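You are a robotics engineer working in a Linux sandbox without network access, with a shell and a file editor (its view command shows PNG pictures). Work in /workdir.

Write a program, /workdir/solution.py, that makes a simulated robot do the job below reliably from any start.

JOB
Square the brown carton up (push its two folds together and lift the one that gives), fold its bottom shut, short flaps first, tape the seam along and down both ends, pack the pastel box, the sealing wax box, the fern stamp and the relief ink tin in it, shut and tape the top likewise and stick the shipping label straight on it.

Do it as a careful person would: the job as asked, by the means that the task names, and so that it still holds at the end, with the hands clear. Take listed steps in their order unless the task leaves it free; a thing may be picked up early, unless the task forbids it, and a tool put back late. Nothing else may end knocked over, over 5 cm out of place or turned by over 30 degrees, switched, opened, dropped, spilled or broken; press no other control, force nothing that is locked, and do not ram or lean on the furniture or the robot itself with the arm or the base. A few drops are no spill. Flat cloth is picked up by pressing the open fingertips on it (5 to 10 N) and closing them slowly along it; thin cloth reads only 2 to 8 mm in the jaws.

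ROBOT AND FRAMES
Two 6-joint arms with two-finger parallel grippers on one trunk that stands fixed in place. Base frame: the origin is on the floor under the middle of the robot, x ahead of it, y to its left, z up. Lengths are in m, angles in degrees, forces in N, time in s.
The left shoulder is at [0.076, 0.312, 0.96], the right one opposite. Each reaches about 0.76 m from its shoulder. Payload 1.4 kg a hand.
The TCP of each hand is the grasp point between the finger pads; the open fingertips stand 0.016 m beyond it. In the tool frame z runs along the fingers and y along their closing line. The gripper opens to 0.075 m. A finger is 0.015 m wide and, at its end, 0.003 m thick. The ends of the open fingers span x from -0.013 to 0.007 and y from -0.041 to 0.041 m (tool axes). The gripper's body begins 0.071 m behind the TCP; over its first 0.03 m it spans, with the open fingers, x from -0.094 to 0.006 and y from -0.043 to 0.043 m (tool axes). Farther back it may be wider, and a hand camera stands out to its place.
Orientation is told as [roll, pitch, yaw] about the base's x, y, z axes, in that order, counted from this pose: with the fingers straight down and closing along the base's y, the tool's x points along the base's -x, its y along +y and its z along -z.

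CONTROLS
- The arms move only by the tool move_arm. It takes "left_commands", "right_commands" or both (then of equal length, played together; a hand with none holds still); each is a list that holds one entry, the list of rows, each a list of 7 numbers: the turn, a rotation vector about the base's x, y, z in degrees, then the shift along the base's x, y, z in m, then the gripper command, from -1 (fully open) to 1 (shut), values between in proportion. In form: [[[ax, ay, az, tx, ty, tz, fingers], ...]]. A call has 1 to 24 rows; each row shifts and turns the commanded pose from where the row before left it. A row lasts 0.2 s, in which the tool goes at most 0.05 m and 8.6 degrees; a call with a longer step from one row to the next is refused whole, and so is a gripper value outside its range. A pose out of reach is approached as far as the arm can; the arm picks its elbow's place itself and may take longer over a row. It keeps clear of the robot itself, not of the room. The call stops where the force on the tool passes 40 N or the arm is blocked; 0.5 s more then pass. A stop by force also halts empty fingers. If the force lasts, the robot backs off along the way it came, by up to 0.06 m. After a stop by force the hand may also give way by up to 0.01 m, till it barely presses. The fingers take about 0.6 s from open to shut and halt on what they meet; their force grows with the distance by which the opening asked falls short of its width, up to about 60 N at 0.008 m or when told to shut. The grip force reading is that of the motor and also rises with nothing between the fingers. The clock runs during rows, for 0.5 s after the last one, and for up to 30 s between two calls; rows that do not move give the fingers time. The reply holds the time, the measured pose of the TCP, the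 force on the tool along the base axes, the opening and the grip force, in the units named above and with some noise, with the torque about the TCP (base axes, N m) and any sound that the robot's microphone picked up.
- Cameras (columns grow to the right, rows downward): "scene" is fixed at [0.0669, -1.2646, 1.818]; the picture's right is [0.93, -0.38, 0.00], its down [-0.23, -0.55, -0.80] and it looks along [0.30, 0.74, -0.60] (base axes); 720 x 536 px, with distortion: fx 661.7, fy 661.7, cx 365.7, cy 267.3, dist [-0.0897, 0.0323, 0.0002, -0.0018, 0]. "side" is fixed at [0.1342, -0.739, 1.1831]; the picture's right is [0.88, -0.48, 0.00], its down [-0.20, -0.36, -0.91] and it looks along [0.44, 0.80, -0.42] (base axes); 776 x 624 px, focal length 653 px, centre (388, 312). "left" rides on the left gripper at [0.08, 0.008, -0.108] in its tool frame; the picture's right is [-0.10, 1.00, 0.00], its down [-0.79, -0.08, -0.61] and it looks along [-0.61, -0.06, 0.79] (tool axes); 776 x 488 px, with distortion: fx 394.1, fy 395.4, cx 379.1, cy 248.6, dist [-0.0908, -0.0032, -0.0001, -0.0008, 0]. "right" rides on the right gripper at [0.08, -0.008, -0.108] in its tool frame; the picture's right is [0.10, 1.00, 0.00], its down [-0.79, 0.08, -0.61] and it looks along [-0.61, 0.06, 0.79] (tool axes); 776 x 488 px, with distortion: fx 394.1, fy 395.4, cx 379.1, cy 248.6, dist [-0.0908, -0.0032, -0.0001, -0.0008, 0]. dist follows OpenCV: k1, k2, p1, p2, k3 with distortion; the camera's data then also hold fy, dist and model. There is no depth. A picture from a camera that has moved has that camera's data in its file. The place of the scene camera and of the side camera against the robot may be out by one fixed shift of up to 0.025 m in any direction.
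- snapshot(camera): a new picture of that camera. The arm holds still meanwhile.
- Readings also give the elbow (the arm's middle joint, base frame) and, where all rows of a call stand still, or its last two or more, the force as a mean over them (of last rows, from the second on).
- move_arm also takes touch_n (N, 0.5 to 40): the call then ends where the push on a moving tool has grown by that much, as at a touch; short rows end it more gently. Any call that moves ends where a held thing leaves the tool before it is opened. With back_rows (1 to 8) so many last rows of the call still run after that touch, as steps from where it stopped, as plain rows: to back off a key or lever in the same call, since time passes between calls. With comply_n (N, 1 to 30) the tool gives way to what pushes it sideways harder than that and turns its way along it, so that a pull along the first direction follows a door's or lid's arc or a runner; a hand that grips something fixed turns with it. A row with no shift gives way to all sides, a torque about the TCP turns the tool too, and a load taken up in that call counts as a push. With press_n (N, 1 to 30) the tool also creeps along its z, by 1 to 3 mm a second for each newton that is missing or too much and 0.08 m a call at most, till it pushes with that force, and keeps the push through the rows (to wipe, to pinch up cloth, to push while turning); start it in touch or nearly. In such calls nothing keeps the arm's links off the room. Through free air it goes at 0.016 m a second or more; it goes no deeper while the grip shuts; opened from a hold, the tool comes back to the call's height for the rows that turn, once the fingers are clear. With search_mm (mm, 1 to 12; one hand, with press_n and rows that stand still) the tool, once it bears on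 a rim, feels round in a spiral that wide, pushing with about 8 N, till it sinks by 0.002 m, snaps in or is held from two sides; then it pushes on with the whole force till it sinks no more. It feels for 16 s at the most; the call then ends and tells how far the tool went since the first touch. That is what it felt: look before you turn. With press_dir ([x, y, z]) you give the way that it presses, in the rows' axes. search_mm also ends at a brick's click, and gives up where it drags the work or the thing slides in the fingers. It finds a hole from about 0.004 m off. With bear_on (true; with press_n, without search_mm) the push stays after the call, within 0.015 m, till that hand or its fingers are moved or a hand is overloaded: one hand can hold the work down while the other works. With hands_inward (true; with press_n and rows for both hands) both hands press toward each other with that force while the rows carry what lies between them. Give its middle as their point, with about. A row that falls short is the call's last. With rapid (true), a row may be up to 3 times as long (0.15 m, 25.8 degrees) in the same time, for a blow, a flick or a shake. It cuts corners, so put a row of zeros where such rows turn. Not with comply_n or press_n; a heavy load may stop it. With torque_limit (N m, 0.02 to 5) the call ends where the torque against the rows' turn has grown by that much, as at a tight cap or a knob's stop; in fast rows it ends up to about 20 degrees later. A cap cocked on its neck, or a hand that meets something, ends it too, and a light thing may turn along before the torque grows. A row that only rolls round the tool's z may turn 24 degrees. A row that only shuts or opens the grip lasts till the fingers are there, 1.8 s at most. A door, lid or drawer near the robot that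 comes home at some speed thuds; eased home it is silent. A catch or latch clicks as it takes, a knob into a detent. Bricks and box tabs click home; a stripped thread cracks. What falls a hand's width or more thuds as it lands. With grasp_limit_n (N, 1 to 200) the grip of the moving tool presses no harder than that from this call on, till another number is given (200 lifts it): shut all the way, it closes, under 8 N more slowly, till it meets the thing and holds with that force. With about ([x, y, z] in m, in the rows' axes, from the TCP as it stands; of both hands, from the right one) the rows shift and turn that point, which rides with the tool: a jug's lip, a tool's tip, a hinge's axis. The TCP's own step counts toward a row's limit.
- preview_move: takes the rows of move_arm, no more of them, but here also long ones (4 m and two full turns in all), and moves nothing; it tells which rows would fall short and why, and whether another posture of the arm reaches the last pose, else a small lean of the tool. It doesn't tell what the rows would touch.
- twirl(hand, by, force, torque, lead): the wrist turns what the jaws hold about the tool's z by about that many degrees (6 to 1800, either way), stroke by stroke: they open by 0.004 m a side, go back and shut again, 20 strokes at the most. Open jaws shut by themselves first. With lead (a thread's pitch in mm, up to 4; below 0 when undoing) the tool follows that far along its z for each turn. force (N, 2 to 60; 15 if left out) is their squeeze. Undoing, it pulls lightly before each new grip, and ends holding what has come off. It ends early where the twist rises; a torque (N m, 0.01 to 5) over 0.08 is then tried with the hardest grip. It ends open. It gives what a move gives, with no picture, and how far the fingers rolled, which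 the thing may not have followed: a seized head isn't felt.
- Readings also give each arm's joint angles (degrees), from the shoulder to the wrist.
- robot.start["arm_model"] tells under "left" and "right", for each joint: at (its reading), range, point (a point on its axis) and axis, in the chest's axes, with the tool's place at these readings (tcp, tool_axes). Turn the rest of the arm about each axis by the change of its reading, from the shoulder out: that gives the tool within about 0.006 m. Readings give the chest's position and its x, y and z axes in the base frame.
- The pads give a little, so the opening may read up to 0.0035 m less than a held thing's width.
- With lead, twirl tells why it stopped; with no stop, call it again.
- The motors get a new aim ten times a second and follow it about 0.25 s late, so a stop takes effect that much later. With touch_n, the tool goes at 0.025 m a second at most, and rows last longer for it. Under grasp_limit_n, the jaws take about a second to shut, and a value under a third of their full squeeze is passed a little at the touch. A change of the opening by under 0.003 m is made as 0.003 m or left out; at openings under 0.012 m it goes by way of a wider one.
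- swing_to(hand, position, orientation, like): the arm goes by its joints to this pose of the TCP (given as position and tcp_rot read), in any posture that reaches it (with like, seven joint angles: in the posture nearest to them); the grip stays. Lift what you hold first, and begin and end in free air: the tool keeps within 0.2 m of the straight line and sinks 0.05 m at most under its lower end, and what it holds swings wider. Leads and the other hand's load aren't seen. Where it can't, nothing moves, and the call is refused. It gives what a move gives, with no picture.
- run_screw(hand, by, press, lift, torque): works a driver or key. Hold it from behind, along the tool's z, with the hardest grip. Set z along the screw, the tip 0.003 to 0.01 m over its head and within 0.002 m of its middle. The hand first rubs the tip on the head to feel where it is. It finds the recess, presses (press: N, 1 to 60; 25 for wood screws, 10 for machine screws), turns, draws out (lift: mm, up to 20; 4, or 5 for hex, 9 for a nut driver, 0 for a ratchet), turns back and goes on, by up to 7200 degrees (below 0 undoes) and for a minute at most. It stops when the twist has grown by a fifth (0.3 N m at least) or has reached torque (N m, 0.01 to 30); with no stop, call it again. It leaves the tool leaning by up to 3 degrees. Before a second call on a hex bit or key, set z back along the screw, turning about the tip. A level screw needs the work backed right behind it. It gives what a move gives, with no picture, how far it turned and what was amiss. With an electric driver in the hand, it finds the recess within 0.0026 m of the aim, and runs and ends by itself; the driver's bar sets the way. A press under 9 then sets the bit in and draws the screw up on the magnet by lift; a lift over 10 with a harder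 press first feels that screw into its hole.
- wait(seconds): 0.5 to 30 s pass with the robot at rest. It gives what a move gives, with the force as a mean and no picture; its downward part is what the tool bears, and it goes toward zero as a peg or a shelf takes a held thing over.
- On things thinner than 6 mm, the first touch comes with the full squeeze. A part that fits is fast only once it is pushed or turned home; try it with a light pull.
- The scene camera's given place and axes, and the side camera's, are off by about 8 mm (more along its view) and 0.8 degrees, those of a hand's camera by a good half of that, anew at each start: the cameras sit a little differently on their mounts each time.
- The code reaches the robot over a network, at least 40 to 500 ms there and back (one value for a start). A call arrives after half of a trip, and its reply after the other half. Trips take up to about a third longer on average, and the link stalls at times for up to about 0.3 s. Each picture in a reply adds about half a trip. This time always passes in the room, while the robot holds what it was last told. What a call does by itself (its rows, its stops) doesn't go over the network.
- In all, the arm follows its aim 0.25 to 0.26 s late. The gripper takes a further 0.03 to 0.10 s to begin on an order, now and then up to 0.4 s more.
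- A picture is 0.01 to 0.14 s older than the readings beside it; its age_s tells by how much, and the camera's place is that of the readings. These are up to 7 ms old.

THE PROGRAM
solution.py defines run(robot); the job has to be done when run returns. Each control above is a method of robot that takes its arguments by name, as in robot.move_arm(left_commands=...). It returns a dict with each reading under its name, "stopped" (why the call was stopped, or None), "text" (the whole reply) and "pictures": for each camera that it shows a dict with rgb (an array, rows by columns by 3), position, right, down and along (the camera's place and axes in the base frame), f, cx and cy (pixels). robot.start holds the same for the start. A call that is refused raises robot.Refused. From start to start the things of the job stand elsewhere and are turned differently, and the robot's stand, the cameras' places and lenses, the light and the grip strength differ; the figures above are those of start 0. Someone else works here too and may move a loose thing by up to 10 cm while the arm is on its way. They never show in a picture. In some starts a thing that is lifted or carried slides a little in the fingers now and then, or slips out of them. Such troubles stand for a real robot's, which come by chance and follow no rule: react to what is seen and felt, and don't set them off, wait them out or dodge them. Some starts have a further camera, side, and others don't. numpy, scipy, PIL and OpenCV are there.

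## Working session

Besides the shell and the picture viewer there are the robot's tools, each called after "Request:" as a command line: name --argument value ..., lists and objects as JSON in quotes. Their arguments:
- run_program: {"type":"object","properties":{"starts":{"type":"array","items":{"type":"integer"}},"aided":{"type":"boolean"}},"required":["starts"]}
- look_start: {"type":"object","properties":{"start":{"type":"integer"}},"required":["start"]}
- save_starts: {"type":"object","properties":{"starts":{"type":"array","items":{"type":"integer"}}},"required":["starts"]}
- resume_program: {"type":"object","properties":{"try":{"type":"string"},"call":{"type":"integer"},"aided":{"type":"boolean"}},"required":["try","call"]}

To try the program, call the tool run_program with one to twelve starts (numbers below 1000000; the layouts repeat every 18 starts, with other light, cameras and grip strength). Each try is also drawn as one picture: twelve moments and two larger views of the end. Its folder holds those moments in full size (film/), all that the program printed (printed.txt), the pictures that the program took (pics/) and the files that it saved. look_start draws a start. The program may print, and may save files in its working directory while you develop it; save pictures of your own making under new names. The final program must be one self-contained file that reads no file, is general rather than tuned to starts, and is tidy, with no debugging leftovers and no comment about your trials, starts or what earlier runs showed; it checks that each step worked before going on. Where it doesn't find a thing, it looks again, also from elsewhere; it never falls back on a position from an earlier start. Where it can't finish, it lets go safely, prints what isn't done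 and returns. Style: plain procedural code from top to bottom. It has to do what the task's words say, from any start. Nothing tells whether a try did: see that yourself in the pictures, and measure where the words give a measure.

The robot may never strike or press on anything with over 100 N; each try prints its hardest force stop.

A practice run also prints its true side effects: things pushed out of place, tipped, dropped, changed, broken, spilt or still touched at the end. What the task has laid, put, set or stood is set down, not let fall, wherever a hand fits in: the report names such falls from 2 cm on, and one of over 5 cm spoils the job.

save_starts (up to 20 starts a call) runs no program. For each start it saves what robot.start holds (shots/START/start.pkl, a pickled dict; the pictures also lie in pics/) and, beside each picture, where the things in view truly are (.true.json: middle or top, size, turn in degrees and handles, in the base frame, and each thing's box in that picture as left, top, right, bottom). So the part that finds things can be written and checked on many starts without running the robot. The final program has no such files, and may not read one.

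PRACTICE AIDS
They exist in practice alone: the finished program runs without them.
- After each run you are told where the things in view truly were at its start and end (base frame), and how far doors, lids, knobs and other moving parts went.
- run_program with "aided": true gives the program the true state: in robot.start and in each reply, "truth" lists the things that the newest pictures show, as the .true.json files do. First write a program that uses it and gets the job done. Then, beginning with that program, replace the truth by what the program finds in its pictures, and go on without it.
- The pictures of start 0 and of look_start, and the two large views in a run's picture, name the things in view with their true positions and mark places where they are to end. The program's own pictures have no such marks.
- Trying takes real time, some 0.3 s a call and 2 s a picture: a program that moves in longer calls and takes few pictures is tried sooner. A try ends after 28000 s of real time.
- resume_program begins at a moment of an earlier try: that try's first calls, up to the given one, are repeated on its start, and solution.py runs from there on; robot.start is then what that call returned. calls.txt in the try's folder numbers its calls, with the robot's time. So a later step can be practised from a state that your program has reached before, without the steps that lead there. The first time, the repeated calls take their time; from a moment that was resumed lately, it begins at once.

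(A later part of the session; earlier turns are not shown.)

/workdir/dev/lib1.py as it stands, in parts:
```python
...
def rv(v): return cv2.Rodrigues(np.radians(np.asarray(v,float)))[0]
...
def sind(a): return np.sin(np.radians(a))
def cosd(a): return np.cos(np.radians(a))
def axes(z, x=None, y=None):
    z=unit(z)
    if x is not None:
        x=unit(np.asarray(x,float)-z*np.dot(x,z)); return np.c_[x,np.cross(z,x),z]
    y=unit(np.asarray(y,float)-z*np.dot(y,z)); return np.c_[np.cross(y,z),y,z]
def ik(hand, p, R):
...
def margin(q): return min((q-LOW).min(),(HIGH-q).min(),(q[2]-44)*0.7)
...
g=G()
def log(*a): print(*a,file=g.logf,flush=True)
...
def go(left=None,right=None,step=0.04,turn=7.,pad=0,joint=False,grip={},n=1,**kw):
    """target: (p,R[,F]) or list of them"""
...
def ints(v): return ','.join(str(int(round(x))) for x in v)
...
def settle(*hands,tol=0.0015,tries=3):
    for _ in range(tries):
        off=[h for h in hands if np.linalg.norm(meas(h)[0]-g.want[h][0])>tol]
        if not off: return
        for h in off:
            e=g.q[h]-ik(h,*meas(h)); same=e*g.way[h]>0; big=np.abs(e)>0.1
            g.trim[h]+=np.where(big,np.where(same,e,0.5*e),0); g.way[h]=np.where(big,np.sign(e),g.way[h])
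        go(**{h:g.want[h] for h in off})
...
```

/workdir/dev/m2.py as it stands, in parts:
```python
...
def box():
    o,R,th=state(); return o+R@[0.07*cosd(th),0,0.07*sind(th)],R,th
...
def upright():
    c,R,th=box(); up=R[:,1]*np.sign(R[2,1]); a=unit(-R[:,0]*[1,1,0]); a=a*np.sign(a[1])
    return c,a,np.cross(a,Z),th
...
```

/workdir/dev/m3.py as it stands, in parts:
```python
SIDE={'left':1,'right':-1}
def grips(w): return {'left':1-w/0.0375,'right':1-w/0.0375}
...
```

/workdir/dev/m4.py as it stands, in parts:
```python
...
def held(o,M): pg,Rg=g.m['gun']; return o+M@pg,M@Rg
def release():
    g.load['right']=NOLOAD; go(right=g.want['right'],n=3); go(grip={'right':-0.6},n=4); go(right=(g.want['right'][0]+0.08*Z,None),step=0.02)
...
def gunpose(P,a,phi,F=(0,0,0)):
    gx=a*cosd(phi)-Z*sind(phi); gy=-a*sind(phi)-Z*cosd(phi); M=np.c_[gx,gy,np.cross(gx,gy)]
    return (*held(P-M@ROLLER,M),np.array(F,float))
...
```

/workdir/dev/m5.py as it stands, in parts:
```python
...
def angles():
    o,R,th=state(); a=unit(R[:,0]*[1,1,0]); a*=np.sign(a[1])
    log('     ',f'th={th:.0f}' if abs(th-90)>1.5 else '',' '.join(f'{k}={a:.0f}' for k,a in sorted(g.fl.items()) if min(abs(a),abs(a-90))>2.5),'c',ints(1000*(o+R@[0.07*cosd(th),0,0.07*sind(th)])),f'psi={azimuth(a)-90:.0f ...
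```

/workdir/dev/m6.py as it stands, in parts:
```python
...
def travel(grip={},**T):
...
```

View /workdir/view/b.jpg

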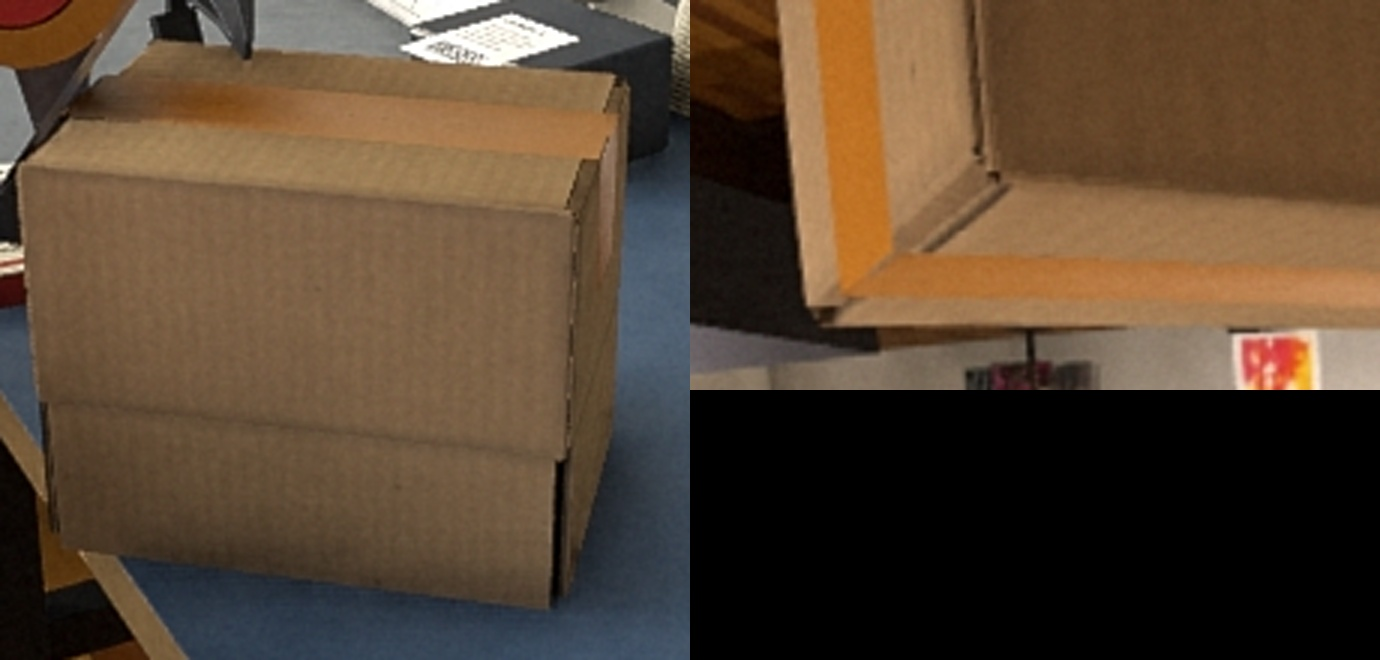

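```bash
cd /workdir
cat >> dev/m7.py <<'E'
def gundown():
    o,M=g.m['park']; g.m['bias']=np.zeros(3)
    go(right=held(o+0.2*Z,M),joint=True,step=0.03,turn=6); go(right=held(o+0.02*Z,M),step=0.025); go(right=held(o-0.002*Z,M),step=0.006); release()
def tips(h,P,n,beta,pitch,rho,F=0,gap=0):
    """n: outward normal of the wall"""
    s=SIDE[h]; r=np.cross(s*n,Z)*cosd(pitch)-Z*sind(pitch); z=-n*cosd(beta)+r*sind(beta)
    R=axes(z,x=-n*sind(beta)-r*cosd(beta))@rv(s*rho*Z); m=-n@R
    return P+gap*n-R@[np.clip(m[0]*0.03,-0.012,0.007),0.003*np.clip(m[1]*4,-1,1),0.016],R,-F*n
E
cat > dev/e34.py <<'E'
def main():
    gundown(); c,a,f,th=upright(); P=c+0.015*Z
    for K in ({'left':(40,35,115),'right':(30,90,180)},{'left':(35,10,20),'right':(30,10,20)}):
        at=lambda F,gap=0,up=0:{h:tips(h,P+up*Z+s*0.0735*f,s*f,*K[h],F,gap) for h,s in SIDE.items()}
        log('note',[(round(margin(ik(h,*t[:2]))),ints(ik(h,*t[:2]))) for h,t in at(0).items()])
        travel(**at(0,0.03,0.03),grip=grips(0)); go(**at(0,0.012)); settle('left','right',tol=0.003)
        go(**at(2),step=0.004,n=4); go(**at(6),n=5); angles(); go(**at(6,0,0.03),step=0.008); angles()
        for F in (5,4,3,2.5,2,1.5,1):
            go(**at(F,0,0.03),n=2); log('   F',F); angles()
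            if upright()[0][2]<0.845: break
        go(**at(0,0.03,0.03)); c,a,f,th=upright(); P=c+0.015*Z
E
dev/b e34 054_start0 146
```

```text
   WARN ('right', array([-30.,  53.,  35.,  92.,  77.,  86.]))
FAIL reach
 calls 118
```

```bash
cd /workdir; python3 - <<'E'
s=open('dev/m7.py').read()
s=s.replace("    go(right=held(o+0.2*Z,M),joint=True,step=0.03,turn=6);","    c,a,f,th=upright(); go(right=gunpose(c-0.16*a-0.06*f+0.11*Z,a,72),step=0.03,turn=6)\n    go(right=held(o+0.11*Z,M),joint=True,step=0.03,turn=6);")
open('dev/m7.py','w').write(s)
E
dev/b e34 054_start0 146
```

```text
note [(20, '22,54,73,18,27,-49'), (26, '7,7,149,-29,54,-24')]
note [(12, '18,70,67,-22,14,54'), (-34, '9,53,164,-122,79,78')]
   WARN ('right', array([   3.,   25.,  172., -121.,   74.,   78.]))
FAIL reach
 calls 134
```

```bash
cd /workdir; sed -i "s/{'left':(35,10,20),'right':(30,10,20)}/{'left':(38,30,75),'right':(35,85,100)}/" dev/e34.py; dev/b e34 054_start0 146
```

```text
note [(20, '22,54,73,18,27,-49'), (26, '7,7,149,-29,54,-24')]
note [(12, '21,61,61,20,23,-11'), (31, '2,12,144,-22,55,45')]
   WARN ('left', array([ 17.,  65.,  47.,  38.,  21., -17.]))
   WARN ('left', array([ 17.,  65.,  47.,  38.,  21., -18.]))
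 calls 140
```

Request:
resume_program --try "054_start0" --call 146 --aided true

```text
start 0: the program ran to its end; ended at 383 s after 25 calls; force stops 0; side effects: none; picture: runs/055_start0/film.png
truly, at the start (base frame, m): brown carton middle [0.54, -0.063, 0.722], turned -111.0 degrees; pastel box middle [0.405, 0.252, 0.731], turned -26.0 degrees; brown carton inside top [0.498, -0.047, 0.793], turned -111.0 degrees; sealing wax box middle [0.414, 0.148, 0.73], turned -4.0 degrees; fern stamp middle [0.572, 0.229, 0.732], turned -149.0 degrees; relief ink tin middle [0.535, 0.124, 0.737], turned 62.0 degrees; shipping label middle [0.703, 0.185, 0.795], turned -78.0 degrees; brown carton back bottom flap middle [0.409, -0.163, 0.731], turned to 0.0 degrees (shut 90.0, open 0.0); brown carton front bottom flap middle [0.459, -0.032, 0.722], turned to 0.0 degrees (shut 90.0, open 0.0); brown carton right bottom flap middle [0.4, -0.197, 0.724], turned to -0.0 degrees (shut 90.0, open 0.0); brown carton left bottom flap middle [0.476, -0.001, 0.728], turned to 0.0 degrees (shut 90.0, open 0.0); brown carton back wall middle [0.489, -0.194, 0.731], turned to 178.0 degrees (shut 90.0, open 0.0); brown carton right wall middle [0.477, -0.227, 0.724], turned to 2.0 degrees (shut 90.0, open 0.0); brown carton left wall middle [0.553, -0.031, 0.728], turned to 2.0 degrees (shut 90.0, open 0.0); brown carton back top flap middle [0.57, -0.225, 0.731], turned to 0.0 degrees (shut 90.0, open 0.0); brown carton right top flap middle [0.554, -0.256, 0.724], turned to -0.0 degrees (shut 90.0, open 0.0)
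truly, at the end (base frame, m): brown carton middle [0.423, -0.163, 0.841], turned -34.0 degrees; pastel box middle [0.405, 0.252, 0.731], turned -26.0 degrees; brown carton inside top [0.463, -0.104, 0.886], turned -34.0 degrees; sealing wax box middle [0.414, 0.148, 0.73], turned -4.0 degrees; fern stamp middle [0.572, 0.229, 0.732], turned -149.0 degrees; relief ink tin middle [0.535, 0.124, 0.737], turned 62.0 degrees; shipping label middle [0.703, 0.185, 0.795], turned -78.0 degrees; brown carton back wall middle [0.506, -0.046, 0.841], turned to 90.9 degrees (shut 90.0, open 0.0); brown carton front bottom flap middle [0.443, -0.134, 0.892], turned to 90.2 degrees (shut 90.0, open 0.0); brown carton back bottom flap middle [0.485, -0.075, 0.892], turned to 90.0 degrees (shut 90.0, open 0.0); brown carton left bottom flap middle [0.405, -0.065, 0.888], turned to 89.9 degrees (shut 90.0, open 0.0); brown carton back top flap middle [0.505, -0.046, 0.755], turned to 0.5 degrees (shut 90.0, open 0.0); brown carton right bottom flap middle [0.523, -0.144, 0.888], turned to 89.9 degrees (shut 90.0, open 0.0); brown carton front top flap middle [0.423, -0.163, 0.755], turned to 1.2 degrees (shut 90.0, open 0.0); brown carton left wall middle [0.376, -0.044, 0.841], turned to 89.1 degrees (shut 90.0, open 0.0); brown carton right wall middle [0.553, -0.165, 0.841], turned to 89.1 degrees (shut 90.0, open 0.0)
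truly, parts that move: brown carton back bottom flap turns from 90 (shut) to 0 (open) degrees: 0 at the start, -1.4 to 90.3 on the way, 90 at the end; brown carton front bottom flap turns from 90 (shut) to 0 (open) degrees: 0 at the start, -0.4 to 90.3 on the way, 90.2 at the end; brown carton right bottom flap turns from 90 (shut) to 0 (open) degrees: -0 at the start, -0 to 97.6 on the way, 89.9 at the end; brown carton left bottom flap turns from 90 (shut) to 0 (open) degrees: 0 at the start, 0 to 96.2 on the way, 89.9 at the end; brown carton back wall turns from 90 (shut) to 0 (open) degrees: 178 at the start, 90.7 to 178 on the way, 90.9 at the end; brown carton right wall turns from 90 (shut) to 0 (open) degrees: 2 at the start, 2 to 89.3 on the way, 89.1 at the end; brown carton left wall turns from 90 (shut) to 0 (open) degrees: 2 at the start, 2 to 89.3 on the way, 89.1 at the end; brown carton back top flap turns from 90 (shut) to 0 (open) degrees: 0 at the start, -1.5 to 2 on the way, 0.5 at the end
```

```bash
cd /workdir; dev/r | cut -c1-200
```

```text
/workdir/runs/055_start0
resumed /workdir/runs/054_start0/hist.pkl 328.9 328.9
t331.4 R e-2,-2,-1/0 F0,0,0
t339.0 R e-3,1,-2/1 F0,0,0
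t340.8 R e1,-3,0/0 F1,0,-1
t342.6 R e1,-3,5/0 F1,1,-1
t344.2 R e0,-2,3/1 F1,1,-3
t346.2 R e-2,-2,-1/0 F0,1,-2
t348.0 R e-2,-3,-4/1 F0,0,0note [(20, '22,54,73,18,27,-49'), (26, '7,7,149,-29,54,-24')] travel left 4 (0, 0) travel right 0 (0, 12)
t356.2 L e-1,1,1/0 F0,-1,0 R e-3,-1,-3/1 F2,2,-2
t357.8 L e-1,3,-4/1 F0,-1,0 R e-3,-3,-3/1 F4,4,-5
t359.2 L e0,0,0/0 F0,-1,0 R e1,0,2/1 F5,5,-6
t361.0 L e-6,-5,0/1 F0,-1,0 R e4,3,3/1 F3,3,-3
t363.0 L e-7,-7,0/1 F-3,-3,1 R e4,3,2/1 F5,5,-2 c 464,-102,842 psi=51 
t364.9 L e-9,-5,-3/2 F-3,-4,1 R e5,3,6/2 F3,4,0 c 463,-103,843 psi=52 
t366.3 L e-9,-5,0/2 F-2,-3,1 R e5,3,6/2 F3,3,-1 F 5 c 464,-103,843 psi=52 
t367.7 L e1,2,1/0 F0,0,0 R e1,1,2/0 F-2,-2,2note [(16, '21,59,67,13,24,-7'), (33, '1,13,142,-19,53,42')] travel left 4 (0, 0) travel right 4 (0, 0)
t371.4 L e1,0,1/1 F0,0,0 R e-2,-2,-4/1 F1,2,-2
t372.6 L e-2,3,-10/1 F0,-1,0 R e-2,-1,-3/0 F1,1,-1
t374.0 L e-2,-1,2/0 F0,0,1 R e0,0,0/0 F1,2,-2
t376.0 L e-7,-6,1/1 F-1,0,0 R e2,0,1/1 F2,3,-2
t378.0 L e-10,-6,3/2 F-2,-3,1 R e3,1,1/1 F4,5,-1 c 464,-105,841 psi=55 
t379.8 L e-10,-6,0/2 F-2,-4,1 R e4,1,4/2 F2,4,0 c 464,-105,843 psi=56 
t381.3 L e-8,-6,2/2 F-2,-3,1 R e4,1,4/1 F2,3,0 F 5 c 464,-105,843 psi=56 
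t382.8 L e0,2,-1/0 F0,-1,1 R e1,-2,0/0 F1,2,-1
```

```bash
cd /workdir; ls
```

```text
dev
pics
runs
shots
solution.py
start0
view
```

```bash
cd /workdir; wc -l *.py dev/* 2>/dev/null | tail -70; cat dev/b; cat lib1.py
```

```text
   696 solution.py
     2 dev/b
    21 dev/cam.py
    10 dev/crop
    19 dev/e1.py
    57 dev/e10.py
    63 dev/e11.py
    32 dev/e12.py
    55 dev/e13.py
    36 dev/e14.py
    15 dev/e15.py
    12 dev/e16.py
    22 dev/e17.py
    23 dev/e18.py
    25 dev/e19.py
    69 dev/e2.py
     2 dev/e20.py
     5 dev/e21.py
     4 dev/e22.py
    14 dev/e23.py
     4 dev/e24.py
    19 dev/e25.py
    23 dev/e26.py
    26 dev/e27.py
     3 dev/e28.py
     2 dev/e29.py
    59 dev/e3.py
     3 dev/e30.py
     3 dev/e31.py
     2 dev/e32.py
     3 dev/e33.py
    11 dev/e34.py
    63 dev/e4.py
    65 dev/e5.py
    49 dev/e6.py
    42 dev/e7.py
    40 dev/e8.py
    51 dev/e9.py
    19 dev/fric.py
    11 dev/geo.py
    26 dev/hull.py
    11 dev/ikv.py
     5 dev/lg
     3 dev/lg2
    69 dev/lib0.py
   206 dev/lib1.py
    66 dev/m1.py
   110 dev/m2.py
    46 dev/m3.py
    45 dev/m4.py
    65 dev/m5.py
    92 dev/m6.py
   121 dev/m7.py
    27 dev/mock.py
     4 dev/pics
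     2 dev/r
    30 dev/s1.py
    19 dev/sheet.py
    26 dev/truecam.py
     7 dev/truth.py
  2660 total
#!/bin/bash
cd /workdir; cat dev/lib1.py dev/m2.py dev/m3.py dev/m4.py dev/m5.py $(ls dev/m[6-9].py) dev/$1.py > solution.py; shift; [ -n "$1" ] && python3 dev/mock.py "$@"; truecat: lib1.py: No such file or directory
```

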